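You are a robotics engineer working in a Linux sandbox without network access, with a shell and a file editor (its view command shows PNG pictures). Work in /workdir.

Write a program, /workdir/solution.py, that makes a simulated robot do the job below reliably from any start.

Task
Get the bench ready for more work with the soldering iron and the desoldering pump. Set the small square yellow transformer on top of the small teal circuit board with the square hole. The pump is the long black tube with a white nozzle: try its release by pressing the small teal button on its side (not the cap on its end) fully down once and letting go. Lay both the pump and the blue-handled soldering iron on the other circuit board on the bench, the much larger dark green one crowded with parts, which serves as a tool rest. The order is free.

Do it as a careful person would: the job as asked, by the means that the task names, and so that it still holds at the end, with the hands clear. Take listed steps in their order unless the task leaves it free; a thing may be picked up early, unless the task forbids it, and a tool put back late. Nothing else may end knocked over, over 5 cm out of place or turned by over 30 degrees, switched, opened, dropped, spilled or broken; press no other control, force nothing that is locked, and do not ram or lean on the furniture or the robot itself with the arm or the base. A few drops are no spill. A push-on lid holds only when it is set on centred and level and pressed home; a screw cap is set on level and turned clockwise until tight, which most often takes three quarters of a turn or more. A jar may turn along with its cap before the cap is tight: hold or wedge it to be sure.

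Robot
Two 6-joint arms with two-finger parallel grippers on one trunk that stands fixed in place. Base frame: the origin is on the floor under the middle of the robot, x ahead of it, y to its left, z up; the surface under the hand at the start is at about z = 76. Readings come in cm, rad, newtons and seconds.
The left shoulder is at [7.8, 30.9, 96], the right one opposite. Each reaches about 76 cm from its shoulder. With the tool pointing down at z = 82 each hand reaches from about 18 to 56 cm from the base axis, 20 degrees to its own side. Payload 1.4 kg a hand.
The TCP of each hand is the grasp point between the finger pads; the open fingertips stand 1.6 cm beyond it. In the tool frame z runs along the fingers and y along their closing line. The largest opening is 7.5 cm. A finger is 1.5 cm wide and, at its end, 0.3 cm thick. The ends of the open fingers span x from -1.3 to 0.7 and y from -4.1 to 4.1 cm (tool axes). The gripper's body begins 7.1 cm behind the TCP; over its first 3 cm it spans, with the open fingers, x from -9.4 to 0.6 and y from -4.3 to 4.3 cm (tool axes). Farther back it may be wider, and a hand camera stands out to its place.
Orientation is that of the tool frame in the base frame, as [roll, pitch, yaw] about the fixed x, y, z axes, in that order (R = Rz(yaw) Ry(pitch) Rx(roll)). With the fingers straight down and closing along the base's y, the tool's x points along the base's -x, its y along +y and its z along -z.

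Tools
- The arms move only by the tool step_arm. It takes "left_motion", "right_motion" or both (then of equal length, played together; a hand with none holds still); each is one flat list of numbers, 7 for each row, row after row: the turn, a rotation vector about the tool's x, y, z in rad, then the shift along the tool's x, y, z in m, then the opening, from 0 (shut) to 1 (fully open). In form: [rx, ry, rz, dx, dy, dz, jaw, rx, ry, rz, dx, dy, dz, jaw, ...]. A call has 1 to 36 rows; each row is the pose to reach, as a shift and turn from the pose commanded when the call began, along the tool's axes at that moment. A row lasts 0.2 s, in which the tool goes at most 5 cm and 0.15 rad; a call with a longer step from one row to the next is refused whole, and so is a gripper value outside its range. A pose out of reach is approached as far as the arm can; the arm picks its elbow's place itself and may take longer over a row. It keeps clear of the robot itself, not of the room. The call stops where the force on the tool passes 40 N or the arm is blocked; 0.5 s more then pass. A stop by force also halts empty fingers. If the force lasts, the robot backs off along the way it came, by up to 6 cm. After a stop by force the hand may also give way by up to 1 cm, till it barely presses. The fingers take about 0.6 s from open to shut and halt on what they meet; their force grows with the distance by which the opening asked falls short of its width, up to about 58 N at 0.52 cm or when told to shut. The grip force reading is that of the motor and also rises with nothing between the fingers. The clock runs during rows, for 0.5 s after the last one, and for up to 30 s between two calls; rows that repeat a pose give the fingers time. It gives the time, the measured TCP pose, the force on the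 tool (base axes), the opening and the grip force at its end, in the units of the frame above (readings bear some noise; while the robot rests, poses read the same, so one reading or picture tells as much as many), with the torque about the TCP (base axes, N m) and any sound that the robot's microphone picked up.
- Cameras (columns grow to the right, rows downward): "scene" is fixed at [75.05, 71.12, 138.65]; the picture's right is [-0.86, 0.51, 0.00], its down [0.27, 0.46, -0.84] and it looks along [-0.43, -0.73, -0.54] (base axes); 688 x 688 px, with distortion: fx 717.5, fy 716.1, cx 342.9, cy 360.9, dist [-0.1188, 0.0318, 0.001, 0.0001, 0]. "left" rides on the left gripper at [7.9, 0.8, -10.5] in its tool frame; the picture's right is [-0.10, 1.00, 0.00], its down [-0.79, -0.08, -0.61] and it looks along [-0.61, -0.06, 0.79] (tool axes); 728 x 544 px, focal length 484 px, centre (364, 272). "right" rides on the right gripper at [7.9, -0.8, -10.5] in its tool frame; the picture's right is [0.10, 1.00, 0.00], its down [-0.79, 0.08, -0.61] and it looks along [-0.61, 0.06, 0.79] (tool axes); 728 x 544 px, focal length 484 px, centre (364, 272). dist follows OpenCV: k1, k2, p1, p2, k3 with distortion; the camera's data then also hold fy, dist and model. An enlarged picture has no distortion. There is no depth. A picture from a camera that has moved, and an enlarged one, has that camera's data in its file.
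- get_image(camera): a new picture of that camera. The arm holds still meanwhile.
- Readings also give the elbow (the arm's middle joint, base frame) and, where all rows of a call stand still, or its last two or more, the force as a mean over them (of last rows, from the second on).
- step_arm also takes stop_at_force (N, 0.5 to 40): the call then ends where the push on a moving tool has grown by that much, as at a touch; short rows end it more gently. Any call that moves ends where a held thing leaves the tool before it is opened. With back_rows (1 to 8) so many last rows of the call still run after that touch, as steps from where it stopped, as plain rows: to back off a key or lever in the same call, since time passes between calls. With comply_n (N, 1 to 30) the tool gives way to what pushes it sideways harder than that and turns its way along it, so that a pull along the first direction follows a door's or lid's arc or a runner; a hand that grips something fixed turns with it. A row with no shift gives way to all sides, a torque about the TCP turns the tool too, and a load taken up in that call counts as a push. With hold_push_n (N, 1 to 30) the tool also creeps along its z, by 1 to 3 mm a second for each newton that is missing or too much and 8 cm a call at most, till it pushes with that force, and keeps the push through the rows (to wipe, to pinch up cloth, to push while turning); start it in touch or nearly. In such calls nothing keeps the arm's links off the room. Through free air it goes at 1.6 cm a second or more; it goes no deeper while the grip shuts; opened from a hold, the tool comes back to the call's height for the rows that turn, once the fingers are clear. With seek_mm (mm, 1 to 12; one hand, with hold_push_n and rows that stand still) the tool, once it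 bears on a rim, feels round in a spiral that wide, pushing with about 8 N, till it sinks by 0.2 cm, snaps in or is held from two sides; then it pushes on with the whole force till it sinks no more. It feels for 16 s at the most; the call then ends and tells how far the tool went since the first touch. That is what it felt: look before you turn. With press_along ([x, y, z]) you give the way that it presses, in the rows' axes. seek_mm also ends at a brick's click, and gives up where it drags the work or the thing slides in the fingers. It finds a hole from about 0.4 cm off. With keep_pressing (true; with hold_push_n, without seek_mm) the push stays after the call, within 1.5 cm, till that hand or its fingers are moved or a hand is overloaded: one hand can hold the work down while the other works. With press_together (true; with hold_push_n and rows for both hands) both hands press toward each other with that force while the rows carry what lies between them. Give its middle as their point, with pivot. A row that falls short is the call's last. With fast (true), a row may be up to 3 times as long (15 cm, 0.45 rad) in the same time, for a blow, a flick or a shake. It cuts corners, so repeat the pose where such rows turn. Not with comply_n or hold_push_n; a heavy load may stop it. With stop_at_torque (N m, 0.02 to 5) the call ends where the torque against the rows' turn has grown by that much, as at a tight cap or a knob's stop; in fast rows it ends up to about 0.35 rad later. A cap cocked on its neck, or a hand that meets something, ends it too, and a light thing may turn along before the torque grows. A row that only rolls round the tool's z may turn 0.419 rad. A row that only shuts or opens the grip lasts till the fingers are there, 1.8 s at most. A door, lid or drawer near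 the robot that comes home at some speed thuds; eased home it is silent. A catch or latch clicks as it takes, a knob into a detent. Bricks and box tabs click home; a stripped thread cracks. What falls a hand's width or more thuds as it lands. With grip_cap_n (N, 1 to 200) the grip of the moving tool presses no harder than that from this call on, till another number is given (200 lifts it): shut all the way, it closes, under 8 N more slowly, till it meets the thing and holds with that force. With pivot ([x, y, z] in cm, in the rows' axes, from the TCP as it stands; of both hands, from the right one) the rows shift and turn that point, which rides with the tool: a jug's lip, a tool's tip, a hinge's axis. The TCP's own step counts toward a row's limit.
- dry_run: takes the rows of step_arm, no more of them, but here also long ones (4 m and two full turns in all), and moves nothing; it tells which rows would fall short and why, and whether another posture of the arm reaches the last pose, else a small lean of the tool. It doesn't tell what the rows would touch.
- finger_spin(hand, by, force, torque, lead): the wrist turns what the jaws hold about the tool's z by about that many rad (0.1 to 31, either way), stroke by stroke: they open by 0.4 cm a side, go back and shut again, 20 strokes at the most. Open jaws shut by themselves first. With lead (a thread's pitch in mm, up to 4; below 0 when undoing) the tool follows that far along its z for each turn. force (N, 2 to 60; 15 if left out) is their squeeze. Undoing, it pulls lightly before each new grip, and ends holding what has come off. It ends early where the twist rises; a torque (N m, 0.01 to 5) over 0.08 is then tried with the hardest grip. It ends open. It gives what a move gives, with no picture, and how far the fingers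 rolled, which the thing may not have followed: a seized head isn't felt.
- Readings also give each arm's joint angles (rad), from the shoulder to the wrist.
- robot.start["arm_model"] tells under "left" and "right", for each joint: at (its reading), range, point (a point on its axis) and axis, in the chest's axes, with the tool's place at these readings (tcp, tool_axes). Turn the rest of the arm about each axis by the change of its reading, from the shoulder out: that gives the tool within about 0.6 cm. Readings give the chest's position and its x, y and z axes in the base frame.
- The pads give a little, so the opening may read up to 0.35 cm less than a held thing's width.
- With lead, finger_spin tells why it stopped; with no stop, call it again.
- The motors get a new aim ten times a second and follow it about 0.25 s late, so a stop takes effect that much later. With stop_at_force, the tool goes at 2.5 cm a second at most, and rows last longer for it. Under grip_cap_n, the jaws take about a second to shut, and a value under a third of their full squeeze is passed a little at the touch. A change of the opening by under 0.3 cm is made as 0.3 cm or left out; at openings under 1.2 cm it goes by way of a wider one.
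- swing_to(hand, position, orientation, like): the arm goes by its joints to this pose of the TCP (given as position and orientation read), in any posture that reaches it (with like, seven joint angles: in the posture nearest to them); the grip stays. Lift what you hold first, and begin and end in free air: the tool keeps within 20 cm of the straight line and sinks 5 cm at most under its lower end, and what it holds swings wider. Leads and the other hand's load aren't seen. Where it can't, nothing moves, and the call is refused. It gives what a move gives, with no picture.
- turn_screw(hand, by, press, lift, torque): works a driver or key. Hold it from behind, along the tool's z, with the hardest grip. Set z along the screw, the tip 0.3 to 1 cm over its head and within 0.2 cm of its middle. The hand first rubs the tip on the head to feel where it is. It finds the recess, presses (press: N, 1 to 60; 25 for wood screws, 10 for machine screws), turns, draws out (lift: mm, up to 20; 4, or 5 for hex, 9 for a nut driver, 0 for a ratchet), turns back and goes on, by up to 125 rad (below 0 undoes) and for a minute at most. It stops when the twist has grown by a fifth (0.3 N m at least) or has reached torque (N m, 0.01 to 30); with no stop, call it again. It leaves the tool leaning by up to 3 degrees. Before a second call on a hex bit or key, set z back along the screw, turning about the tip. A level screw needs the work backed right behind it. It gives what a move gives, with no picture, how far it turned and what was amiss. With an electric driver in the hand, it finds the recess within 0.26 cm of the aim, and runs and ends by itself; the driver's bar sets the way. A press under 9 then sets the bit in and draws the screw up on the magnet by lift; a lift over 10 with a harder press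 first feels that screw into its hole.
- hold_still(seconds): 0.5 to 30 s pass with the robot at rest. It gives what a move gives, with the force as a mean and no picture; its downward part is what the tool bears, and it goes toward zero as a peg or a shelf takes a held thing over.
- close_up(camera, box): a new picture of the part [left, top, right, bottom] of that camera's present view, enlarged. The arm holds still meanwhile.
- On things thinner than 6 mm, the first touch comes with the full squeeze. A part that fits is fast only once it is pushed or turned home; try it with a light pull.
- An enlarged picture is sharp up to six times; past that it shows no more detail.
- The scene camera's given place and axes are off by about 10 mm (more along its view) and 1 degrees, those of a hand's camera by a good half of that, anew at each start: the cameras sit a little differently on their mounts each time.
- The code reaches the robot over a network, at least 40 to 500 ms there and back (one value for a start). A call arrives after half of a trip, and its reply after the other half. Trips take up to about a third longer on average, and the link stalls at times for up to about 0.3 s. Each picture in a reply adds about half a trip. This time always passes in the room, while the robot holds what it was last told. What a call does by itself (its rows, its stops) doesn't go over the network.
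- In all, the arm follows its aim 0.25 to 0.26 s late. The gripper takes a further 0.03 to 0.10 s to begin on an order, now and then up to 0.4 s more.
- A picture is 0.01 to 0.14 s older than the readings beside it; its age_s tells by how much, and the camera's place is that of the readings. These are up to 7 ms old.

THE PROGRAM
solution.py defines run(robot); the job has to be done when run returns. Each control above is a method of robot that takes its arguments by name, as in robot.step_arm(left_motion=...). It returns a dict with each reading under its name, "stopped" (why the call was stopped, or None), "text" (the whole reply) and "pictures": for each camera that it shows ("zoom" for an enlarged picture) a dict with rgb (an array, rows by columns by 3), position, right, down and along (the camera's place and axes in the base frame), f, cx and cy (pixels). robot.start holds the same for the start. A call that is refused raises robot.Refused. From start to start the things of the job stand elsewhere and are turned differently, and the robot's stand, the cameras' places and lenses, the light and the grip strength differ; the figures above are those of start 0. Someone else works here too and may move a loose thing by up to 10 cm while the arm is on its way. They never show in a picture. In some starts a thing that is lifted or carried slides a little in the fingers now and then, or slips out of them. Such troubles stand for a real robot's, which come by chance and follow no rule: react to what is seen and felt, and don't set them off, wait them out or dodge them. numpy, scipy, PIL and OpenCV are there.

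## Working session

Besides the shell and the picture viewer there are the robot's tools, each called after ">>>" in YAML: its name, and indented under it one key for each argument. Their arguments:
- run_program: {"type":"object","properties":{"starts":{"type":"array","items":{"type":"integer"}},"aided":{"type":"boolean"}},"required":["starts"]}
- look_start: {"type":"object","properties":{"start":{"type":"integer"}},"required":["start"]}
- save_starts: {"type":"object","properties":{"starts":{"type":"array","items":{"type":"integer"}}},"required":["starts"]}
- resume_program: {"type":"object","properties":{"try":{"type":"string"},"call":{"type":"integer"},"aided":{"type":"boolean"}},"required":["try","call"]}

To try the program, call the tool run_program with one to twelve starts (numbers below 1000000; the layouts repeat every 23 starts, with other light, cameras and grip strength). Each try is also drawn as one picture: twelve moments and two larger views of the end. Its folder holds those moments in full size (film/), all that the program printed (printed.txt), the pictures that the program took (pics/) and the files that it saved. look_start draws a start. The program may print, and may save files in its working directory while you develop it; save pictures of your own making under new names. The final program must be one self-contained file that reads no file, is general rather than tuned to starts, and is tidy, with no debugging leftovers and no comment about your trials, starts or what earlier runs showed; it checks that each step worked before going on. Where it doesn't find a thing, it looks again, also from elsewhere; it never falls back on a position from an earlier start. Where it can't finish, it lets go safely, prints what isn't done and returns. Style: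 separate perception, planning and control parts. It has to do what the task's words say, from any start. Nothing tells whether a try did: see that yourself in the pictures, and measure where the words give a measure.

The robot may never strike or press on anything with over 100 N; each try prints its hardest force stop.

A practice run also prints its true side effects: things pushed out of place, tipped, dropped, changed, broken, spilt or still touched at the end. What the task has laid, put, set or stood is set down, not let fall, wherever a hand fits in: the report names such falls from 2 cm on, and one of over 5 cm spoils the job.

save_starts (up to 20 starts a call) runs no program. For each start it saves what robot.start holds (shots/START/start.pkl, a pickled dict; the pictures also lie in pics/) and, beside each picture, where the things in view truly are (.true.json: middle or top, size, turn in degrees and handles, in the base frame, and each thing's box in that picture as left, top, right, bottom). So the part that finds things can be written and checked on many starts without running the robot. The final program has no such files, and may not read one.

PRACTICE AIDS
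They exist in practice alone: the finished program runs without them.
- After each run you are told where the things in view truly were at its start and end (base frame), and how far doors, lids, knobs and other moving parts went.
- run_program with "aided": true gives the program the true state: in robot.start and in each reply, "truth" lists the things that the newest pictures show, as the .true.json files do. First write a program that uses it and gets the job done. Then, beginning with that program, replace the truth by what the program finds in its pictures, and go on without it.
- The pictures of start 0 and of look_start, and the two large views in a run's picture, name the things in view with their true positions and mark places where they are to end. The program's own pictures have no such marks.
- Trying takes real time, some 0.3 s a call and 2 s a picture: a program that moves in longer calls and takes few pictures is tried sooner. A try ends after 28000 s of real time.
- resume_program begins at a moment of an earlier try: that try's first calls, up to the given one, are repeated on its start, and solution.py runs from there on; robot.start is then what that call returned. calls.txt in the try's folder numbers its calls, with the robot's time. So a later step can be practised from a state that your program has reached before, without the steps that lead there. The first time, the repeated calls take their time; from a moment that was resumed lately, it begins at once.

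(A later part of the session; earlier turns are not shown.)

```bash
cd /workdir; sed -n 80,224p src/20_camera.py; sed -n 1,235p src/30_find.py
```

```text
        return cv2.erode(mask, disc(2))


def small_pose(values):
    return pose_of(values[:3], turn(values[3:] * DEG))


class FingerFit:
    """Finds the open fingers as the edges that all of a hand's pictures have in common."""

    def __init__(self, views):
        self.view = views[0]
        points = np.vstack([np.linspace(a, b, 2 * n + 1)[1::2] for a, b, n in FINGER_EDGES])
        tangents = np.vstack([[np.subtract(b, a)] * n for a, b, n in FINGER_EDGES])
        self.points, tangents = np.vstack([points, points * MIRROR]), np.vstack([tangents, tangents * MIRROR])
        edges = np.percentile([self.edge_strength(view) for view in views], 30, axis=0).astype(np.float32)
        ridges = cv2.GaussianBlur(edges, (0, 0), 1.5) - cv2.GaussianBlur(edges, (0, 0), 6)
        wide = cv2.GaussianBlur(np.maximum(ridges, 0), (0, 0), 4)
        local = transform(inverse(self.view.read_mount), self.points[::2])
        shifts = np.array(list(itertools.product(np.arange(-2.1, 2.11, 0.15), repeat=3)))
        scores = np.concatenate([sample(wide, self.view.project(local - some[:, None], np.eye(4))).mean(axis=1)
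                                 for some in np.array_split(shifts, 20)])
        self.error = np.r_[shifts[scores.argmax()], 0, 0, 0]
        for reach in (10, 7, 5, 4):
            mount = self.view.read_mount @ small_pose(self.error)
            pixels = self.view.project(self.points, mount)
            self.normals = unit(self.view.project(self.points + 0.01 * tangents, mount) - pixels)[:, ::-1] * [1, -1]
            steps = np.arange(-reach, reach + 0.1, 0.25)
            profile = sample(ridges, pixels[:, None] + self.normals[:, None] * steps[:, None])
            self.found = pixels + self.normals * steps[profile.argmax(axis=1), None]
            self.seen = profile.max(axis=1) > 0.05
            self.error = least_squares(self.misses, self.error, loss="soft_l1").x

    @staticmethod
    def edge_strength(view):
        image = np.log(cv2.GaussianBlur(view.rgb.astype(np.float32), (0, 0), 1.2) + 10)
        slope = np.sqrt((cv2.Sobel(image, -1, 1, 0) ** 2 + cv2.Sobel(image, -1, 0, 1) ** 2).sum(axis=2))
        return slope / (slope + 0.3)

    def misses(self, error):
        pixels = self.view.project(self.points, self.view.read_mount @ small_pose(error))
        return np.r_[np.sum((pixels - self.found) * self.normals, axis=1) * self.seen, error / 0.45]


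def flat_features(view, middle, span, z):
    """The places and descriptors of features in a square of the picture laid on the level z."""
    scale, corner = 14, middle - span / 2

    def flat(image):
        return view.from_above(image, corner, (span, span), scale, z)

    grey = cv2.createCLAHE(3, (6, 6)).apply(cv2.cvtColor(view.rgb, cv2.COLOR_RGB2GRAY))
    mask = cv2.erode(flat(view.free), disc(7))
    keys, descriptors = cv2.SIFT_create(1500, contrastThreshold=0.02).detectAndCompute(flat(grey), mask)
    places = [[corner[0] + key.pt[1] / scale, corner[1] + key.pt[0] / scale, z] for key in keys]
    return np.reshape(places, (-1, 3)), descriptors


def pair_features(first, second, reach):
    """Pairs of places, at most `reach` apart, whose features look alike."""
    (places_a, marks_a), (places_b, marks_b) = first, second
    matches = cv2.BFMatcher().knnMatch(marks_a, marks_b, k=2) if min(len(places_a), len(places_b)) > 2 else []
    pairs = np.reshape([(places_a[best.queryIdx], places_b[best.trainIdx]) for best, rival in matches
                        if best.distance < 0.78 * rival.distance], (-1, 2, 3))
    return pairs[norm(pairs[:, 0] - pairs[:, 1]) < reach]


def near_boards(view):
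    smooth = cv2.GaussianBlur(view.rgb.astype(np.float32), (0, 0), 3)
    return cv2.dilate((smooth[..., 1] > 1.15 * smooth[..., 0]).astype(np.uint8), disc(25))


def match_views(views):
    """For features seen twice: both views' numbers, both rays, and whether it lies on the bare bench."""
    features = [flat_features(view, view.eye + 20 * view.camera[:3, 2], 60, BENCH_Z) for view in views]
    boards, found = [near_boards(view) for view in views], []
    for i, j in itertools.combinations(range(len(views)), 2):
        pairs = pair_features(features[i], features[j], 12)
        if len(pairs) < 12:
            continue
        pairs = pairs[np.flatnonzero(cv2.findHomography(pairs[:, 0, :2], pairs[:, 1, :2], cv2.RANSAC, 0.8)[1])]
        if len(pairs) < 10:
            continue
        first, second = views[i].project(pairs[:, 0]), views[j].project(pairs[:, 1])
        bare = sample(boards[i], first) == 0
        for group in (np.flatnonzero(bare), np.flatnonzero(~bare)):
            found += [(i, j, views[i].local_rays(first[k]), views[j].local_rays(second[k]), bare[k])
                      for k in group[::len(group) // 30 + 1]]
    return [np.array(column) for column in zip(*found)]


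def calibrate(models, views):
    """Fits joint offsets, sag and camera mounts so that all views agree on the bench top."""
    fingers = {hand: FingerFit([view for view in views if view.hand == hand]) for hand in HANDS}
    for view in views:
        view.model.mount_error = small_pose(fingers[view.hand].error)
        view.place()
    matches = match_views(views)
    if not matches or len(matches[0]) < 100:
        raise StepFailed("the hand cameras see too little of the bench")
    first, second, rays_first, rays_second, bare = matches
    torques = [view.model.gravity_torques(view.angles) for view in views]
    usual = np.array([0, 0, 0, 0, 0, 0, 0.04, 0.08, 0.7, 0, 0, 0])
    spread = np.array([1.5, 0.8, 0.8, 3.0, 2.0, 3.0, 0.04, 0.06, 0.3, 0.6, 0.6, 0.6])
    play = np.array([0, 0, 0, 0, 0.25 * DEG, 0])

    def adopt(values):
        for hand, own in zip(HANDS, values[:36].reshape(2, 18)):
            models[hand].offsets = own[:6] * DEG
            models[hand].softness = np.array([0, own[6], own[7], own[8], own[8], 0]) * DEG
            models[hand].base_shift = own[9:12]
            models[hand].mount_error = small_pose(own[12:])

    def camera_of(view, torque, loose):
        model = view.model
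        tool = model.read_pose(view.angles + model.offsets + model.softness * torque + play * loose)
        return moved(tool, model.base_shift) @ view.read_mount @ model.mount_error

    def on_bench(cameras, rays):
        slopes = np.einsum("nij,nj->ni", cameras[:, :3, :3], rays)
        slopes = slopes[:, :2] / np.maximum(-slopes[:, 2:], 0.1)
        heights = cameras[:, 2, 3] - BENCH_Z
        return cameras[:, :2, 3] + slopes * heights[:, None], slopes, heights * (1 + norm(slopes) ** 2) ** 0.75

    def misses(values, tolerance):
        adopt(values)
        cameras = np.array([camera_of(*given) for given in zip(views, torques, values[36:])])
        a, slope_a, range_a = on_bench(cameras[first], rays_first)
        b, slope_b, range_b = on_bench(cameras[second], rays_second)
        gap = (a - b) * (views[0].focal / np.hypot(range_a, range_b))[:, None]
        parallax = unit(slope_a - slope_b)
        pixels = np.r_[gap[:, 0] * parallax[:, 1] - gap[:, 1] * parallax[:, 0], np.sum(gap * parallax, axis=1)[bare]]
        parts = [0.7 * np.sign(pixels) * np.sqrt(np.log1p((pixels / tolerance) ** 2)), values[36:]]
        for hand, own in zip(HANDS, values[:36].reshape(2, 18)):
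            parts += [(own[:12] - usual) / spread, np.arcsinh(fingers[hand].misses(own[12:]))]
        return np.concatenate(parts)

    values = np.r_[usual, fingers["left"].error, usual, fingers["right"].error, np.zeros(len(views))]
    for tolerance in (15.0, 3.0, 0.7):
        values = least_squares(misses, values, args=(tolerance,), max_nfev=10, ftol=1e-4).x
    adopt(values)
    for view in views:
        view.place()


# ----------------------------------------------------------------------------------------------
# Perception: the things. A thing's pose has its x axis along its length.
# ----------------------------------------------------------------------------------------------

IRON, PUMP, TRANSFORMER = "soldering iron", "desoldering pump", "transformer"
GREEN_BOARD, TEAL_BOARD = "green board", "teal board"
SIZE = {IRON: np.array([21.8, 2.6, 2.2]), PUMP: np.array([20.0, 2.2, 2.2]),
        TRANSFORMER: np.array([3.0, 2.9, 1.3]), GREEN_BOARD: np.array([21.0, 17.0, 1.5]),
        TEAL_BOARD: np.array([11.5, 10.0, 1.7])}
GOALS = {IRON: GREEN_BOARD, PUMP: GREEN_BOARD, TRANSFORMER: TEAL_BOARD}
SURFACE = {GREEN_BOARD: 0.3, TEAL_BOARD: 1.7}
HOLE_MIDDLE = np.array([-1.6, 2.0, 0.85])
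# The pump's x points to its nozzle and its z along the button; the iron's x points to its tip.
CAP, BUTTON, NOZZLE = np.array([-9.0, 0, 0]), np.array([-2.92, 0, 1.3]), np.array([9.25, 0, 0])
PUMP_MARKS = [(CAP, "teal", 0.6, 2.6), (BUTTON, "teal", 0.1, 1.3), (NOZZLE, "white", 0.25, 2.0)]
ON_ITS_SIDE = 112 * DEG
TUBE = np.array(list(itertools.product(np.linspace(-1.5, 7, 12), (-0.7, -0.25, 0.25, 0.7), [0.0])))
FAN = np.array([level_pose((0, 0, 0), yaw * DEG) for yaw in range(0, 360, 3)])
# Rings round the iron's blue handle: place, radius, and how far to each side they are seen as blue.
HANDLE_RINGS = [(-8.0, 0.62, 1.05), (-7.0, 0.68, 1.5), (-2.0, 0.82, 1.5), (-1.0, 0.83, 1.05)]
WHEEL = np.array([-6.0, 0, 0.7])
IRON_RISE = 4 * DEG
# The transformer lies flat, or leans on a board's edge.
TRANSFORMER_LEANS = [np.eye(4)] + [pose_of(rotation=turn(22 * DEG * heading(yaw * DEG))) for yaw in (0, 90, 180, 270)]
WORK_RADIUS = 78.0
CORNERS = np.array(list(itertools.product((-0.5, 0.5), repeat=3)))


@dataclass
class Blob:
    middle: np.ndarray
    area: float
    outline: np.ndarray
    cut: np.ndarray


class Colours:
    """A view's colour masks and their blobs. The hand's own grey gives the white balance."""

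    def __init__(self, view):
        self.view, self.found = view, {}

    @cached_property
    def masks(self):
        view = self.view
        hand = np.median(view.rgb[cv2.dilate(view.free, np.ones((51, 51), np.uint8)) == 0][::7], axis=0) + 1
        gains = np.clip(hand[1] / hand, 0.8, 1.1).astype(np.float32)
        red, green, blue = (cv2.GaussianBlur(view.rgb.astype(np.float32), (0, 0), 0.9) * gains).transpose(2, 0, 1)
        yellow = (red > 0.83 * green) & (red < 1.08 * green) & (green > 70) & (green > 1.07 * blue) & (red > blue)
        pale = (green > 125) & (red > 0.8 * green) & (red < 1.15 * green)
        masks = {
            "greenish": (green > 1.14 * red + 3) & (blue < 1.15 * green) & (blue > 0.7 * green),
            "teal": (green > red + np.clip(0.7 * red, 50, 85)) & (blue < 1.2 * green) & (blue > 0.93 * green),
            "shiny": (green > 100) & (green > red) & (blue > 0.82 * green) & (blue < 1.03 * green),
            "white": (green > 130) & (red > 0.85 * green) & (blue > 0.8 * green),
            "blue": (blue > 1.35 * green) & (blue > 1.7 * red) & (blue > 70),
            "yellow": yellow,
            "pale": pale,
            "cream": pale | yellow,
            "deep yellow": yellow & (green > 1.17 * blue),
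            "dark": (green < 135) & (red < 1.02 * blue + 1) & (red > 0.85 * green - 2) & (blue < 1.3 * green + 3),
            "bench": (red > 1.08 * blue) & (red > 0.93 * green),
        }
        masks["ground"] = (masks["greenish"] | masks["bench"]) & ~masks["dark"]
        return {colour: mask & view.free for colour, mask in masks.items()}

    @cached_property
    def grey(self):
        return cv2.GaussianBlur(self.view.rgb.mean(axis=2, dtype=np.float32), (0, 0), 0.9)

    @cached_property
    def ground_distance(self):
        """How many pixels each pixel lies from the bench and the boards; less than 0 on them."""
        ground = cv2.morphologyEx(self.masks["ground"], cv2.MORPH_OPEN, disc(1))
        outside, inside = (np.minimum(cv2.distanceTransform(mask, cv2.DIST_L2, 5), 99) for mask in (1 - ground, ground))
        return outside - inside

    def blobs(self, colour, close=0, open_=1):
        if (colour, close, open_) not in self.found:
            mask = cv2.morphologyEx(self.masks[colour], cv2.MORPH_CLOSE, disc(close))
            mask = cv2.morphologyEx(mask, cv2.MORPH_OPEN, disc(open_)) & self.view.free
            inner = cv2.erode(self.view.free, disc(2), borderValue=0)
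            blobs = []
            for contour in cv2.findContours(mask, cv2.RETR_LIST, cv2.CHAIN_APPROX_NONE)[0]:
                moments, outline = cv2.moments(contour), contour[:, 0]
                if moments["m00"] > 8 and cv2.contourArea(contour, True) < 0:
                    middle = np.array([moments["m10"], moments["m01"]]) / moments["m00"]
                    cut = inner[outline[:, 1], outline[:, 0]] == 0
                    blobs.append(Blob(middle, moments["m00"] + len(outline) / 2, outline.astype(float), cut))
            self.found[colour, close, open_] = blobs
        return self.found[colour, close, open_]

    def pixel_size(self, point):
        return max(transform(inverse(self.view.camera), point)[2], 1.0) / self.view.focal

    def sized(self, blobs, z, least, most):
        """The blobs that would be of this area (cm2) on the level z, with their places there."""
        places = [self.view.on_level(blob.middle, z) for blob in blobs]
        return [(blob, place) for blob, place in zip(blobs, places)
                if least < blob.area * self.pixel_size(place) ** 2 < most
                and norm(place - self.view.eye) < 55 and norm(place[:2]) < WORK_RADIUS]


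def share(sights, colour, points, unseen=0.0):
    """The share of the points in view that have this colour; it tends to `unseen` if few are in view."""
    hits, seen = unseen, 1.0
    for sight in sights:
        pixels = sight.view.project(points)
        hits = hits + sample(sight.masks[colour], pixels).sum(axis=-1)
        seen = seen + sample(sight.view.free, pixels).sum(axis=-1)
    return hits / seen


def strip(start, end, across):
    """Points on two lines beside a thing's axis, in its own frame."""
    return np.vstack([np.linspace([start, side, 0], [end, side, 0], 12) for side in (-across, across)])


def nudged(pose, change):
    """The pose shifted along the base's axes, turned about z, tipped, and rolled about its length."""
    across = unit(np.cross(UP, pose[:3, 0]))
    rotation = turn(UP * change[3]) @ turn(across * change[4]) @ pose[:3, :3] @ turn([change[5], 0, 0])
    return pose_of(pose[:3, 3] + change[:3], rotation)


def refine(guess, spread, misses):
    """The pose near `guess` that makes `misses` least; `spread` tells how far it may be off."""
    def weighed(change):
        miss = misses(nudged(guess, change * spread))
        return np.r_[miss * np.sqrt(2 / (1 + np.hypot(1, miss))), change]

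    return nudged(guess, least_squares(weighed, np.zeros(6), max_nfev=30).x * spread)


def outline_misses(sight, blobs, points):
    """How far (cm) the points' outline lies from that of the blobs, in each of 16 directions."""
    outline, cut = np.vstack([b.outline for b in blobs]), np.concatenate([b.cut for b in blobs])
    slant = yaw_of(np.linalg.svd(outline - outline.mean(axis=0), full_matrices=False)[2][0])
    angles = slant + np.arange(16) * np.pi / 8
    directions = np.array([np.cos(angles), np.sin(angles)])
    extents = outline @ directions
    misses = (sight.view.project(points) @ directions).max(axis=0) - extents.max(axis=0) - 0.5
    hidden = (cut[:, None] & (extents > extents.max(axis=0) - 2)).any(axis=0)
    return np.where(hidden, np.minimum(misses, 0), misses) * sight.pixel_size(points.mean(axis=0))


def best_of(candidates, least):
    score, pose = max(candidates, key=lambda candidate: candidate[0], default=(-np.inf, None))
    return pose if score >= least else None


def distinct(poses, distance, angle):
    kept = []
    for pose in poses:
        if all(norm(pose[:3, 3] - other[:3, 3]) > distance or norm(pose[:3, 0] - other[:3, 0]) > angle
               for other in kept):
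            kept.append(pose)
    return kept


def pump_marks(sights, pose, gate):
    """The blobs that show the cap, the button and the nozzle of a pump near this pose."""
    marks = []
    for sight, (index, (spot, colour, least, most)) in itertools.product(sights, enumerate(PUMP_MARKS)):
        point = transform(pose, spot * [1, 1, 0 if gate > BUTTON[2] else 1])
        size, pixel = sight.pixel_size(point), sight.view.project(point)
        blobs = [b for b in sight.blobs(colour) if least < b.area * size ** 2 < most and b.cut.mean() < 0.1]
        blob = min(blobs, key=lambda b: norm(b.middle - pixel), default=None)
        if blob and norm(blob.middle - pixel) * size < gate:
            marks.append((index, sight, blob.middle, size))
    return marks


def guess_pump(sights, z):
    """Poses that lay the tube through two of its marks, or from its nozzle along something black."""
    guesses = []
    for sight, roll in itertools.product(sights, (0, -ON_ITS_SIDE, ON_ITS_SIDE)):
        rolled = pose_of(rotation=turn([roll, 0, 0]))
        spots = transform(rolled, [CAP, BUTTON, NOZZLE])
        seen = [[place for _, place in sight.sized(sight.blobs(colour), z + spot[2], least, most)]
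                for spot, (_, colour, least, most) in zip(spots, PUMP_MARKS)]
        poses = []
        for i, j in itertools.combinations(range(3), 2):
            span = spots[j] - spots[i]
            poses += [level_pose(a, yaw_of(b - a) - yaw_of(span)) @ pose_of(-spots[i]) @ rolled
                      for a, b in itertools.product(seen[i], seen[j])
                      if abs(norm(b - a) - norm(span)) < 0.8 + 0.07 * norm(span)]
        for nozzle in seen[2] if roll == 0 else []:
            fan = pose_of(nozzle) @ FAN @ pose_of(-NOZZLE, turn([np.pi, 0, 0]))
            poses.append(fan[share([sight], "dark", transform_all(fan, TUBE)).argmax()])
        guesses += [(share([sight], "dark", transform(levelled(pose), TUBE)), pose) for pose in poses]
    guesses = [pose for black, pose in guesses if black > 0.5]
    guesses.sort(key=lambda pose: share(sights, "ground", transform(levelled(pose), TUBE), 1.0) - 0.02 * pose[2, 2])
    return distinct(guesses, 0.7, 0.07)[:12]


def tube_misses(sight, pose):
    """How far (cm) the tube would stand out over the bench or a board, at some places along it."""
    axis = transform(pose, np.linspace([-1.5, 0, 0], [6.5, 0, 0], 5))
    pixels = sight.view.project(axis)
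    room = sample(sight.ground_distance, pixels, 99) * [sight.pixel_size(point) for point in axis]
    return np.maximum(0, 1.0 - room)


def button_exposure(sights, pose):
    """In about how many of the views the button of a pump in this pose would show."""
    button = transform(pose, [BUTTON])
    return sum(np.clip(0.7 + 2 * unit(sight.view.eye - button[0]) @ pose[:3, 2], 0, 1)
               for sight in sights if sight.view.shows(button)[0])


def fit_pump(sights, guess, spread):
    """How well (about 0 to 1) a pump near the guess explains the views, and its pose."""
    def misses(pose):
        return np.concatenate([(sight.view.project(transform(pose, PUMP_MARKS[index][0])) - pixel) * size / 0.06
                               for index, sight, pixel, size in marks] + [tube_misses(s, pose) / 0.15 for s in sights])

    wanted = min(0.6 * len(sights), 1.8)
    sights = [sight for sight in sights if sight.view.shows(transform(guess, TUBE)).any()]
    if not sights:
        return 0.0, guess
    pose = guess
    for gate in (1.9, 0.5):
        marks = pump_marks(sights, pose, gate)
        pose = refine(guess, spread, misses)
    marks = pump_marks(sights, pose, 0.4)
    kinds = {mark[0] for mark in marks}
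    if 1 not in kinds and button_exposure(sights, pose) > 1.0:
        pose = min(pose, with_roll(pose, -ON_ITS_SIDE), with_roll(pose, ON_ITS_SIDE), key=partial(button_exposure, sights))
    in_view = sum(sight.view.shows(transform(pose, [CAP, BUTTON, NOZZLE])).sum() for sight in sights)
    marked = 0.1 * len(kinds) + 0.3 * len(marks) / max(in_view, 3)
    tube = with_roll(pose, 0)
    black, ground = (share(sights, colour, transform(tube, TUBE)) for colour in ("dark", "ground"))
    guard = min(share(sights, "ground", transform(pose, strip(-8, -3.5, 0.1) - depth * UP)) for depth in (0, 0.7))
    around = min(share(sights, "ground", transform(tube, side), 0.2) for side in np.split(strip(-8, 7, 1.9), 2))
```

```bash
cd /workdir; cat src/40_plan.py src/50_control.py
```

```text
# ----------------------------------------------------------------------------------------------
# Planning
# ----------------------------------------------------------------------------------------------

GRIP_WIDTH = {IRON: 1.85, PUMP: 2.2, TRANSFORMER: 2.9}
# Where along each thing the fingers may take it, with costs: clear of the wheel, the hot end and the button.
GRIP_SPOTS = {IRON: {0.3: 0.0, 1.0: 0.3, -0.7: 0.3, -2.2: 0.8}, PUMP: {1.0: 0.0, 2.5: 0.3, 4.0: 0.6, 5.5: 1.0},
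              TRANSFORMER: {0.0: 0.0}}
BUTTON_SPAN = 3.0
MOST_TWIST = 20 * DEG
APPROACH_GAP = 2.0
PAD_MIDDLE = -0.5
TIP_CLEARANCE = 0.2
HOVER = 3.5
CARRY_HEIGHT = {IRON: 4.5, PUMP: 4.5, TRANSFORMER: 3.3}
RUN_IN = 9.0
TRAVEL_HEIGHT = 6.0
TOOL_LANE = 2.7
PARKING = {IRON: (46, -8), PUMP: (45, 5), TRANSFORMER: (40, 14)}
TRANSFORMER_SPOT = np.array([1.2, -1.2, 0.0])


@cache
def hand_balls(opening):
    """Balls (x, y, z, radius) in the tool frame that cover the fingers, the hand and its camera."""
    balls = []
    for z, radius in ((1.45, 0.22), (0.5, 0.35), (-0.7, 0.45), (-2.0, 0.65), (-3.6, 0.95), (-5.5, 1.25)):
        for x in np.linspace(0.55 - 0.7 * radius, 0.88 * z - 2.1 + 0.7 * radius, 4):
            balls += [(x, side * (opening / 2 + radius), z, radius) for side in (-1, 1)]
    balls += [(x, y, -8.5, 2.2) for x in (-1.4, -4.4, -7.4) for y in (-5, -2.5, 0, 2.5, 5)]
    balls += [(-4.4, 0, -12, 3.8), (-4.4, 0, -16.5, 5.5), (-4.4, 0, -20, 5.5), (-4.4, 0, -24, 5.0)]
    return np.array(balls + [(3.5, 0, -11, 1.0), (8.3, 0, -11, 1.8)])


def gap_to_bench(balls):
    return (balls[:, 2] - balls[:, 3]).min() - BENCH_Z


def steps(first, last, step):
    """Angles from `first` to `last` degrees."""
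    return np.arange(first, last + step / 2, step) * DEG


def strain(model, tool):
    """A cost that grows as the hand turns from the way its arm points."""
    return 0.3 * (wrap(tool_angles(tool)[0] - model.bearing(tool[:3, 3])) / (90 * DEG)) ** 4


def cheapest(what, options, *surcharges):
    """The best option, led by its whole cost. Options begin with a first cost, to which the surcharges add."""
    queue = sorted((option[0], index, 0) for index, option in enumerate(options))
    while queue and queue[0][0] < np.inf:
        cost, index, paid = heapq.heappop(queue)
        if paid == len(surcharges):
            return (cost, *options[index][1:])
        heapq.heappush(queue, (cost + surcharges[paid](*options[index][1:]), index, paid + 1))
    raise StepFailed(f"there is no way to {what}")


def only_if(condition):
    return 0.0 if condition else np.inf


def cost_of(plan, *arguments):
    try:
        return plan(*arguments)[0]
    except StepFailed:
        return np.inf


@dataclass(frozen=True)
class Grip:
    """Where a hand takes a thing: how far along it, facing its front or back, how it leans and stands back."""

    along: float
    facing: float
    pitch: float
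    roll: float
    setback: float = 0.0

    @cached_property
    def pose(self):
        """The tool's pose in the thing's frame."""
        return self.on(np.eye(4))

    @property
    def twist(self):
        """The hand's lean about the thing's own x axis."""
        return self.roll * np.cos(self.facing)

    def on(self, thing):
        """The tool's pose on a lying thing."""
        pad = tool_pose(transform(thing, [self.along, 0, 0]), yaw_of(thing[:3, 0]) + self.facing, self.pitch, self.roll)
        return pad @ pose_of((-PAD_MIDDLE, 0, -self.setback))

    def deepest(self, name, opening):
        """This grip with the fingertips just over what the thing lies on."""
        tips = placed(replace(self, setback=0.0).pose, hand_balls(opening)[:8])
        rise = TIP_CLEARANCE - SIZE[name][2] / 2 - (tips[:, 2] - tips[:, 3]).min()
        return replace(self, setback=rise / np.cos(self.pitch) / np.cos(self.roll))


@dataclass
class Handling:
    """What a hand is to do with a thing.

    `spots` gives the cost of each place along it that the fingers may take, and `width` its width there. `goals`
    are the poses in which it may be laid down, with their costs; with none it stays where it is. The twists tell
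    how the hand should lean about its length when it takes it and when it lets go.
    """

    name: str
    spots: dict
    width: float
    goals: list
    first_twist: float = 0.0
    last_twist: float = 0.0


def plan_rise(model, tool, height=TRAVEL_HEIGHT):
    """The pose to which a low hand is drawn up so that all of it is this high over the bench."""
    low = max(0, height - gap_to_bench(placed(tool, hand_balls(FULL_OPENING))))
    poses = (moved(backed(tool, back * low), low * (1 + back * tool[2, 2]) * UP) for back in (0.5, 1.0, 0.0))
    return next((pose for pose in poses if model.reaches(pose, slack=0)), tool)


def plan_vantages(model, target, distance, turns):
    """Poses from which the hand's camera sees the target just above the fingers."""
    poses = []
    ahead = pose_of(np.array([-7.9, 0, 10.5]) - distance * np.array([-np.sin(29 * DEG), 0, np.cos(29 * DEG)]))
    for turned in turns:
        for lean in sorted(steps(-20, 45, 5), key=abs):
            pose = tool_pose(target, model.bearing(target) + turned, lean * np.cos(turned), -lean * np.sin(turned)) @ ahead
            pose = moved(pose, max(0, TRAVEL_HEIGHT - gap_to_bench(placed(pose, hand_balls(FULL_OPENING)))) * UP)
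            if model.reaches(pose):
                poses.append(pose)
                break
    return poses


def plan_grasp(models, handling, places):
    """The cost of this handling, with the best hand and grip for it."""
    name, thing, opening = handling.name, places[handling.name], handling.width + APPROACH_GAP
    others = {other: pose for other, pose in without(places, name).items() if not lies_on(thing, other, pose, 0)}
    balls, options = hand_balls(opening), []
    for facing, pitch, roll in itertools.product((0, np.pi), steps(-20, 40, 5), steps(-25, 25, 5)):
        shape = Grip(0.0, facing, pitch, roll).deepest(name, opening)
        for along, cost in handling.spots.items():
            grip = replace(shape, along=along)
            tool = grip.on(thing)
            gap = gap_to_things(placed(tool, balls), others)
            cost += (pitch / (30 * DEG)) ** 2 + ((grip.twist - handling.first_twist) / (10 * DEG)) ** 2
            cost += 2 * max(0, 1 - gap) + 40 * max(0, 0.3 - gap)
            options += [(cost + strain(model, tool) + 0.3 * (hand == "left"), hand, grip)
                        for hand, model in models.items() if model.may_reach(tool)]

    @cache
    def next_step(hand, grip):
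        return cost_of(plan_set_down, models[hand], handling, grip) if handling.goals else 0.0

    def reach(hand, grip):
        tool = grip.on(thing)
        return only_if(models[hand].reaches(tool, backed(tool, HOVER), moved(tool, CARRY_HEIGHT[name] * UP)))

    def outlook(hand, grip):
        plain = Grip(min(handling.spots, key=handling.spots.get), grip.facing, grip.pitch, 0.0)
        return np.clip(next_step(hand, plain) - 1.0, 0, 20)

    def proof(hand, grip):
        return max(0, next_step(hand, grip) - outlook(hand, grip) - 1.5)

    return cheapest(f"grasp the {name}", options, outlook, reach, proof)


def parking_places(name, places, sights):
    """Poses, with their costs, in which the thing may wait on the bench, clear of all else and easy to take."""
    options = []
    for x, y, yaw in itertools.product(range(40, 53, 3), range(-16, 25, 3), steps(0, 330, 30)):
        pose = level_pose((x, y, BENCH_Z + SIZE[name][2] / 2), yaw)
        cost = 2 * max(0, 4 - gap_to_things(body_balls(name, pose), without(places, name)))
        cost += 0.12 * norm(pose[:2, 3] - PARKING[name]) + abs(wrap(yaw - yaw_of(places[name][:3, 0]))) / np.pi
        options.append((cost + 30 * clutter(sights, name, places[name], pose), pose))
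    options = heapq.nsmallest(80, options, key=lambda option: option[0])
    return [(cost - options[0][0], pose) for cost, pose in options]


def resting_places(name, places):
    """Poses in which the thing may lie on its board, with costs that keep the iron's cord off the pump."""
    board = places[GOALS[name]]
    board = moved(board, (BENCH_Z + SURFACE[GOALS[name]] + SIZE[name][2] / 2 - board[2, 3]) * UP)
    if name == TRANSFORMER:
        poses = [board @ level_pose(TRANSFORMER_SPOT, yaw) for yaw in steps(0, 270, 90)]
        origin = places[name][:3, 3] + [RUN_IN / 2, 0, 0]
        return [(2 * abs(unit(origin - pose[:3, 3]) @ pose[:3, 1]), pose) for pose in poses]
    options = []
    for yaw, lane in itertools.product(steps(0, 345, 15), TOOL_LANE * np.linspace(-1.75, 1.75, 15)):
        pose = board @ level_pose((0, 0, 0), yaw) @ pose_of((0, lane, 0))
        cost = 3 * abs(np.sin(yaw)) + 0.8 * abs(abs(lane) - TOOL_LANE)
        cost += 4 * max(0, 2.4 - gap_to_things(body_balls(name, pose), without(places, name, *SURFACE)))
        if name == IRON:
            start = yaw_of(places[IRON][:3, 0])
            cost += abs(wrap(yaw_of(pose[:3, 0]) - start)) / np.pi + 0.7 * pose[1, 0]
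            cost += 0.1 * (pose[:3, 3] - board[:3, 3]) @ [-1, 1, 0]
        elif not lies_on(places.get(IRON, np.eye(4)), GREEN_BOARD, board):
            cost += 0.1 * (pose[:3, 3] - board[:3, 3]) @ [1, 1, 0]
        options.append((cost, pose))
    return options


def plan_set_down(model, handling, grip):
    """The cost of laying the held thing down in one of its goals, and the tool's pose when it lies there."""
    options = []
    shapes = [replace(grip, roll=roll).deepest(handling.name, handling.width) for roll in steps(-25, 25, 5)]
    for (cost, pose), shape in itertools.product(handling.goals, shapes):
        tool = pose @ shape.pose
        if cost < 8 and model.may_reach(tool):
            options.append((cost + ((shape.twist - handling.last_twist) / (10 * DEG)) ** 2 + strain(model, tool), tool))
    return cheapest(f"set the {handling.name} down", options,
                    lambda tool: only_if(model.reaches(tool, moved(tool, 5 * UP))))


def plan_carry(model, name, start, end):
    """The poses on the way to `end`. The transformer comes over its board's edge pins first, lest a fall tip it."""
    entries = [moved(end, way * RUN_IN * heading(tool_angles(end)[0])) for way in (-1, 1)]
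    entry = min(entries, key=lambda pose: separation(pose, start)[0])
    return [entry, end] if name == TRANSFORMER and model.reaches(entry, slack=0) else [end]


def laying(name, places):
    """Takes the thing to its board."""
    return Handling(name, GRIP_SPOTS[name], GRIP_WIDTH[name], resting_places(name, places))


def parking(name, places, sights, roll=0.0):
    """Takes the thing to a handy place on the bench, and rolls it by this much on the way."""
    twist = np.clip(roll / 2, -MOST_TWIST, MOST_TWIST)
    return Handling(name, GRIP_SPOTS[name], GRIP_WIDTH[name], parking_places(name, places, sights), -twist, twist)


def button_slant(pump):
    """How far the pump is rolled from where its button points straight sideways."""
    return wrap(roll_of(pump) - np.pi / 2, np.pi)


def squeezing(places):
    """Takes the lying pump with one pad on its button and the other on the tube behind it."""
    return Handling(PUMP, {BUTTON[0]: 0.0}, BUTTON_SPAN, [], button_slant(places[PUMP]) / 2)


# ----------------------------------------------------------------------------------------------
# Control
# ----------------------------------------------------------------------------------------------

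class Arm:
    """Moves one hand to true poses and tells what it feels and sees."""

    MOST_ROWS = 36
    LONGEST_ROW = np.array([4.5, 0.135])
    # Friction stops each joint this far short of its aim.
    LAG = np.array([0.22, 0.55, 0.37, 0.30, 0.38, 0.32]) * DEG
    BEARING_PUSH = 0.7

    def __init__(self, robot, readings, hand, arms):
        self.robot, self.readings, self.hand, self.arms = robot, readings, hand, arms
        self.model = ArmModel(robot.start, hand)
        self.aim, self.opening, self.load = self.angles, FULL_OPENING, None
        self.take_aim()

    @property
    def angles(self):
        return np.array(self.readings[f"{self.hand}_joint angles"])[ArmModel.JOINTS]

    @property
    def pose(self):
        return self.model.true_pose(self.angles)

    @property
    def width(self):
        return self.readings[f"{self.hand}_width"]

    @property
    def force(self):
        return np.array(self.readings[f"{self.hand}_ft_force"])

    def look(self):
        picture = self.robot.get_image(camera=self.hand)["pictures"][self.hand]
        return Colours(View(picture, self.hand, self.model, self.angles, self.width))

    def take_aim(self):
        """Makes the pose that the arm reads its aim, since rows count from the aim and that is never told."""
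        self.aim = self.angles
        position, orientation, like = (self.readings[f"{self.hand}_{key}"]
                                       for key in ("position", "orientation", "joint angles"))
        with suppress(self.robot.Refused):
            self.readings.update(
                self.robot.swing_to(hand=self.hand, position=position, orientation=orientation, like=like))

    def send(self, aims, **options):
        """Plays aims, given as joint readings, with the present opening."""
        way = [self.aim]
        for aim in aims:
            length = separation(self.model.read_pose(way[-1]), self.model.read_pose(aim))
            way += list(np.linspace(way[-1], aim, int(max(length / self.LONGEST_ROW)) + 2)[1:])
        jaw = np.clip(self.opening / FULL_OPENING, 0, 1)
        for first in range(1, len(way), self.MOST_ROWS):
            part = way[first:first + self.MOST_ROWS]
            changes = [inverse(self.model.read_pose(self.aim)) @ self.model.read_pose(aim) for aim in part]
            rows = np.concatenate([np.r_[turn_vector(c[:3, :3]), c[:3, 3] / 100, jaw] for c in changes])
            reply = self.robot.step_arm(**{f"{self.hand}_motion": rows.tolist()}, **options)
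            self.readings.update(reply)
            self.aim = part[-1]
            if reply["stopped"] or "out of reach" in reply["text"]:
                for arm in self.arms.values():
                    arm.take_aim()
                raise StepFailed(f"the {self.hand} arm stopped: {reply['stopped'] or 'out of reach'}")

    def move(self, *poses, step=3.0):
        """Goes through the poses, with each joint aimed ahead by its lag."""
        way = [self.angles]
        for pose in poses:
            way += self.model.way(way[-1], pose, step)
        aims = way[1:] + self.LAG * np.clip(np.diff(way, axis=0) / (0.05 * DEG), -1, 1)
        self.send([*aims, aims[-1]])

    def settle(self, pose, tolerance):
        """Works off what is left between the hand and a pose close by, unless something is in the way."""
        for leniency in (1.0, 1.2, 1.5, 2.0):
            distance, angle = separation(self.pose, pose)
            if distance < leniency * tolerance and angle < leniency * 1.5 * DEG or self.force[2] > 6:
                break
            goal = self.model.way(self.angles, pose, 3.0)[-1]
            miss, lead = goal - self.angles, self.aim - self.angles
            lead = np.where(lead * miss > 0, lead, 0.8 * self.LAG * np.clip(miss / (0.05 * DEG), -1, 1))
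            self.send([goal + lead] * 2)
        if separation(self.pose, pose)[0] > 0.7:
            raise StepFailed(f"something keeps the {self.hand} hand from its place")

    def travel(self, pose):
        """Takes the empty hand to a pose in free air, drawing it up first if it is low."""
        self.move(plan_rise(self.model, self.pose), pose)

    def lower(self, most):
        """Goes down in small steps until something bears the hand. Tells whether anything did."""
        start = self.pose
        for depth in np.arange(0.4, most + self.BEARING_PUSH, 0.4):
            self.move(moved(start, -depth * UP))
            if self.pose[2, 3] > start[2, 3] - depth + self.BEARING_PUSH:
                self.send([self.angles])
                return True
        return False

    def open(self, opening):
        if opening != self.opening:
            self.opening = opening
            self.send([self.aim] * 2)

    def shut(self, force):
        self.opening = 0.0
        self.send([self.aim] * 6, grip_cap_n=force)

    @property
    def holds(self):
        return self.opening == 0 and self.width > 0.9

    def back_off(self, distance, step):
        """Draws the hand back along its fingers, as far as the arm can."""
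        poses = (backed(self.pose, share * distance) for share in (1, 0.7, 0.4))
        self.move(next((pose for pose in poses if self.model.reaches(pose, slack=0)), self.pose), step=step)

    def let_go(self, width=0.0):
        """Opens the fingers just enough, and draws them clear before opening farther."""
        width, self.load = max(width, self.width), None
        self.open(width + 0.9)
        self.back_off(1.2, step=0.4)
        self.open(width + 2.5)
        self.back_off(HOVER, step=1.0)
```

```bash
cd /workdir; cat src/60_task.py; cat dev/tilt.py; cat dev/sum.py; cat dev/pump.py; cat dev/ed.py
```

```text
# ----------------------------------------------------------------------------------------------
# The job
# ----------------------------------------------------------------------------------------------

# Poses of the left hand (x, y, z, and yaw, pitch, roll in degrees); the right one mirrors them.
REST = (26, 34, 96, 0, 0, 0)
SURVEY = [(30, 12, 95, 0, 0, 0), (38, 5, 90, -10, 5, 0), (50, 12, 87, -15, 22, 0), (38, 14, 87, -75, 0, 0),
          (40, 12, 86, 0, 5, -35), (40, 18, 84, 0, 0, 15), (40, 20, 88, 60, 0, 0), (32, 24, 86, -10, -18, 0), REST]
GRIP_FORCE = {IRON: 35, PUMP: 40, TRANSFORMER: 20}
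BUTTON_FORCE = 50
# The opening that the fingers read with the button fully down between them.
PRESSED_WIDTH = (2.16, 2.40)
MOST_SLANT = 38 * DEG
DETOUR_COST = 2.5
TRIES = 12
SEARCHES = 2


def stance(hand, x, y, z, yaw, pitch, roll):
    return tool_pose((x, SIDE[hand] * y, z), SIDE[hand] * yaw * DEG, pitch * DEG, SIDE[hand] * roll * DEG)


class Job:
    def __init__(self, robot):
        readings = dict(robot.start)
        self.failures = (StepFailed, robot.Refused)
        self.arms = {}
        for hand in HANDS:
            self.arms[hand] = Arm(robot, readings, hand, self.arms)
        self.models = {hand: arm.model for hand, arm in self.arms.items()}
        self.places, self.sights = {}, {}
        self.tries, self.searches = dict.fromkeys(GOALS, TRIES), dict.fromkeys(SIZE, SEARCHES)
        self.detours = dict.fromkeys(GOALS, 0)
        self.in_place = dict.fromkeys(GOALS, False)
        self.pressed = False

    # Looking

    def rest(self, hand):
        arm, pose = self.arms[hand], stance(hand, *REST)
        if separation(arm.pose, pose)[0] > 5:
            arm.travel(pose)

    def use(self, hand):
        """This hand's arm, with the other one out of its way."""
        self.rest(OTHER[hand])
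        return self.arms[hand]

    def look_from(self, hand, poses):
        arm, sights = self.use(hand), []
        for pose in poses:
            arm.travel(pose)
            arm.open(FULL_OPENING)
            sights.append(arm.look())
        return sights

    def survey(self):
        return [sight for hand in HANDS for sight in self.look_from(hand, [stance(hand, *pose) for pose in SURVEY])]

    def prepare(self):
        sights = self.survey()
        calibrate(self.models, [sight.view for sight in sights])
        for name in (*SURFACE, *GOALS):
            self.note(name, sights, least=0.1)

    def note(self, name, sights, least=LEAST_SCORE):
        """Keeps the thing's pose if these views show it. Tells whether they do."""
        pose = BoardMap(name, sights).find(least) if name in SURFACE else find_thing(name, sights, self.places, least)
        if pose is not None:
            self.places[name] = pose
        return pose is not None

    def locate(self, name):
        """Finds the thing afresh from close by, searching the bench if need be."""
        for attempt, twist in enumerate((0, 20, -20, 35, -35) if self.searches[name] > 0 else ()):
            if name in self.places:
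                target = self.places[name][:3, 3]
                hand = "left" if target[1] > 0 else "right"
                turns, distance = (np.array([-50, 0, 50]) + twist) * DEG, 22 + SIZE[name][0] / 3 + attempt
                sights = self.look_from(hand, plan_vantages(self.models[hand], target, distance, turns))
                if self.note(name, sights):
                    if norm(self.places[name][:3, 3] - target) < 3:
                        self.sights[name] = sights
                        return
                    continue
                if attempt == 0 and self.note(name, sights, least=0.1):
                    continue
            self.note(name, self.survey(), least=0.1)
        self.searches[name] -= 1
        raise StepFailed(f"the {name} is not to be found")

    def is_done(self, name):
        """Looks whether the thing lies on its board with nothing left to do to it."""
        self.in_place[name] = False
        self.locate(GOALS[name])
        self.locate(name)
        self.in_place[name] = is_in_place(name, self.places)
        return self.in_place[name] and (self.pressed or name != PUMP)

    def order(self):
        """The iron goes first and draws its cord away, unless the cord would drag the pump along by its cap."""
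        if self.attempt(self.locate, PUMP) and cord_hooks_cap(self.sights[PUMP], self.places[PUMP]):
            return PUMP, IRON, TRANSFORMER
        return IRON, PUMP, TRANSFORMER

    # Handling

    def plan(self, handling):
        """The cost of a handling, with the cord's place in mind, and the hand and grip for it."""
        name = handling.name
        spots = {along: cost + 12 * cord_share(self.sights[name], name, self.places[name], along)
                 for along, cost in handling.spots.items()}
        with suppress(StepFailed):
            return plan_grasp(self.models, replace(handling, spots=spots), self.places)
        return np.inf, None, None

    def straddle(self, arm, handling, grip):
        """Brings the fingers down on both sides of the thing, looking on the way. Returns the grip that they have."""
        name, width = handling.name, handling.width
        hover = plan_rise(arm.model, grip.on(self.places[name]))
        arm.travel(plan_rise(arm.model, hover, TRAVEL_HEIGHT + 3))
        arm.move(hover, step=1.0)
        arm.open(FULL_OPENING)
        self.confirm(name, arm.look())
        arm.open(width + APPROACH_GAP)
        arm.move(backed(grip.on(self.places[name]), HOVER), grip.on(self.places[name]), step=0.7)
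        arm.settle(grip.on(self.places[name]), 0.25)
        self.confirm(name, arm.look(), near=True)
        arm.open(width + 0.7)
        grip = grip.deepest(name, width + 0.4)
        arm.settle(grip.on(self.places[name]), 0.12)
        if name == PUMP and self.places[name][2, 3] < BENCH_Z + SIZE[name][2] / 2 + 0.4:
            self.feel_depth(arm, handling, grip)
        return grip

    @staticmethod
    def feel_depth(arm, handling, grip):
        """Touches the bench with the fingertips, then leaves them the room that they need where they let go."""
        arm.lower(0.8)
        room = replace(grip, roll=handling.last_twist).deepest(handling.name, handling.width).setback - grip.setback
        if room > 0.15:
            arm.move(backed(arm.pose, room))

    def confirm(self, name, sight, near=False):
        """Makes sure that the thing still lies where the hand is about to take it."""
        pose = track_thing(name, sight, self.places[name])
        if pose is not None:
            self.places[name] = pose
        elif not (near and shows_body(name, sight, self.places[name])):
            self.note(name, [sight], least=0.5)
            raise StepFailed(f"the {name} is no longer where it was seen")

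    @staticmethod
    def feel(arm, name):
        if abs(arm.width - GRIP_WIDTH[name] + 0.15) > 0.6:
            raise StepFailed(f"the fingers are {arm.width:.1f} cm apart and do not hold the {name}")

    def lift(self, arm, name, grip):
        arm.shut(GRIP_FORCE[name])
        self.feel(arm, name)
        arm.load, self.in_place[name] = (name, grip), False
        rise = BENCH_Z + CARRY_HEIGHT[name] + SIZE[name][2] / 2 - self.places[name][2, 3]
        arm.move(moved(grip.on(self.places[name]), rise * UP), step=0.8)
        self.feel(arm, name)

    def set_down(self, arm, handling):
        """Carries the load low over the bench to one of its goals and lowers it until it is borne."""
        name, grip = arm.load
        tool, board = plan_set_down(arm.model, handling, grip)[1], GOALS[name]
        on_board = lies_on(tool, board, self.places[board])
        height = CARRY_HEIGHT[name] - on_board * SURFACE[board]
        self.use(arm.hand).move(*plan_carry(arm.model, name, arm.pose, moved(tool, height * UP)), step=1.6)
        self.feel(arm, name)
        pose = track_board(board, self.sights[board], arm.look(), self.places[board]) if on_board else None
        if pose is not None and separation(pose, self.places[board])[0] > 1.5:
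            self.places[board] = pose
            raise StepFailed(f"the {board} is no longer where it was seen")
        arm.move(moved(tool, (height / 2 if on_board else 0.8) * UP), step=0.7)
        if not arm.lower(4.0):
            raise StepFailed(f"nothing bears the {name}")
        self.follow_load(arm)
        arm.let_go()

    def parking(self, name, roll=0.0):
        return parking(name, self.places, self.sights[name] + self.sights[GOALS[name]], roll)

    def follow_load(self, arm):
        """Expects the thing that this hand has carried right under the hand."""
        name, grip = arm.load
        self.places[name] = levelled(arm.pose @ inverse(grip.pose))
        self.places[name][2, 3] = min(self.places[name][2, 3], BENCH_Z + 2.5)

    def press(self, arm):
        """Squeezes the release button down once and lets it go."""
        arm.shut(BUTTON_FORCE)
        self.pressed = PRESSED_WIDTH[0] < arm.width < PRESSED_WIDTH[1]
        arm.let_go(BUTTON_SPAN)
        if not self.pressed:
            raise StepFailed("the fingers did not get the button down")

    def advance(self, name):
        """Does the next thing that this one needs, or first lays it down more handily if it lies awkwardly for that."""
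        to_press = name == PUMP and not self.pressed
        slant = button_slant(self.places[name]) if to_press else 0.0
        handling = squeezing(self.places) if to_press else laying(name, self.places)
        plan = self.plan(handling) if abs(slant) < MOST_SLANT else (np.inf, None, None)
        if plan[0] > DETOUR_COST:
            detour = self.parking(name, -slant)
            other = self.plan(detour)
            if plan[0] > other[0] + DETOUR_COST * 3 ** self.detours[name]:
                handling, plan = detour, other
                self.detours[name] += 1
        cost, hand, grip = plan
        if cost == np.inf:
            raise StepFailed(f"there is no way to grasp the {name}")
        arm = self.use(hand)
        grip = self.straddle(arm, handling, grip)
        if handling.goals:
            self.lift(arm, name, grip)
            self.set_down(arm, handling)
        else:
            self.press(arm)

    def free_hands(self):
        """Takes the empty hands away, and sets down on the bench what a hand still holds."""
        for arm in self.arms.values():
            if arm.load and arm.holds and not self.attempt(self.set_down, arm, self.parking(arm.load[0])) and arm.holds:
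                self.attempt(arm.lower, arm.pose[2, 3] - BENCH_Z)
            if arm.load:
                self.follow_load(arm)
            if arm.opening < FULL_OPENING:
                self.attempt(arm.let_go)
            self.attempt(self.rest, arm.hand)
            self.attempt(arm.open, FULL_OPENING)

    def attempt(self, step, *arguments):
        try:
            step(*arguments)
        except self.failures as trouble:
            print(f"Trouble: {trouble}")
            return False
        return True

    # The whole

    def see_to(self, name):
        """Looks at the thing and brings it to its board until it lies there. Tells whether it was left alone."""
        tries = self.tries[name]
        while self.tries[name] >= 0:
            try:
                if self.is_done(name) or self.tries[name] == 0:
                    break
                self.advance(name)
            except self.failures as trouble:
                print(f"Trouble: {trouble}")
                self.free_hands()
            self.tries[name] -= 1
        return self.tries[name] == tries

    def work(self):
        if self.attempt(self.prepare) or self.attempt(self.prepare):
            order = self.order()
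            while not all([self.see_to(name) for name in order]):
                pass
        self.free_hands()
        left = [f"the {name} is not on the {board}" for name, board in GOALS.items() if not self.in_place[name]]
        left += [] if self.pressed else ["the pump's release is not tried"]
        print("Not done: " + "; ".join(left) if left else "The job is done.")


def run(robot):
    Job(robot).work()
import pickle,glob,sys
for run in sorted(glob.glob(f'/workdir/runs/{sys.argv[1]}*')):
  C=pickle.load(open(run+'/log.pkl','rb'))['calls']; last=None; o=[]
  for c in C:
    t=c['truth'].get('small transformer')
    if t:
        k=(t['tilt']//4*4,round(t['centre'][2]))
        if k!=last: o.append(f"{c['n']}:{t['tilt']}@{t['centre'][2]}"); last=k
  print(run[-7:],*o)
import sys,glob,pickle,re,numpy as np
for pat in sys.argv[1:]:
  for run in sorted(glob.glob(f'/workdir/runs/{pat}*'),key=lambda r:int(r.split('start')[-1])):
    L=open(run+'/log.txt').read().split('\n')
    print(run.split('/')[-1],' | '.join(re.sub('PRINT |Trouble: |the |; the commanded.*|stopped in ','',l)[:90] for l in L if 'PRINT' in l or 'Error' in l))
    T=pickle.load(open(run+'/log.pkl','rb'))['calls'][-1]['truth']
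    if T:
        out=[]
        for a,b in (('soldering iron','wide green scrap board'),('desoldering pump','wide green scrap board'),('small transformer','power circuit board')):
            y=np.radians(T[b]['yaw']); d=np.subtract(T[a]['centre'],T[b]['centre'])
            out.append(f"{a.split()[1][:4]} ({d[0]*np.cos(y)+d[1]*np.sin(y):.1f},{-d[0]*np.sin(y)+d[1]*np.cos(y):.1f},{T[a]['centre'][2]:.1f}) {(T[a]['yaw']-T[b]['yaw']+90)%180-90:.0f}")
        print('      ',*out,'| notfound',sum(' note ' in l and 'False' in l for l in L),'disagree',sum('track_board' in l and 'None' in l for l in L))
"""one line per run: the pump's true rolls, plans and squeezes"""
import sys,glob,re
for pat in sys.argv[1:]:
  for run in sorted(glob.glob(f'/workdir/runs/{pat}*'),key=lambda r:int(r.split('start')[-1])):
    o=[]; cur=None
    for l in open(run+'/log.txt'):
        m=re.match(r'(\d+) note (\w+)',l)
        if m: cur=m.group(2)
        if m and cur=='desoldering':
            t=re.search(r', (-?\d+)\) [\d.]+s$',l); o.append(f"{m.group(1)}:r{re.search(r' r(-?\d+)',l).group(1)}/{t.group(1) if t else ''}")
        if 'plan_grasp' in l and cur=='desoldering': o.append(re.search(r'\[(.*)\]',l).group(1).replace('left ','L').replace('right ','R').replace(' ',''))
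        if 'lowered' in l and cur=='desoldering': o.append('v'+re.findall(r'-?\d+\.\d*',l)[2])
        if 'SQUEEZE' in l: n=re.search(r"'now': ([-\d.]+)",l); o.append(f"SQ{l.split()[2]}({n.group(1) if n else ''})")
    print(run.split('/')[-1],*o)
class F:
    def __init__(s,p): s.p='/workdir/src/'+[f for f in __import__('os').listdir('/workdir/src') if f.startswith(p)][0]; s.s=open(s.p).read()
    def __enter__(s): return s
    def __exit__(s,t,*a):
        if t is None: open(s.p,'w').write(s.s)
    def r(s,a,b):
        assert a in s.s, a
        s.s=s.s.replace(a,b)
    def cut(s,a,b,new):
        i=s.s.index(a); j=s.s.index(b,i) if b else len(s.s)
        s.s=s.s[:i]+new+s.s[j:]
```

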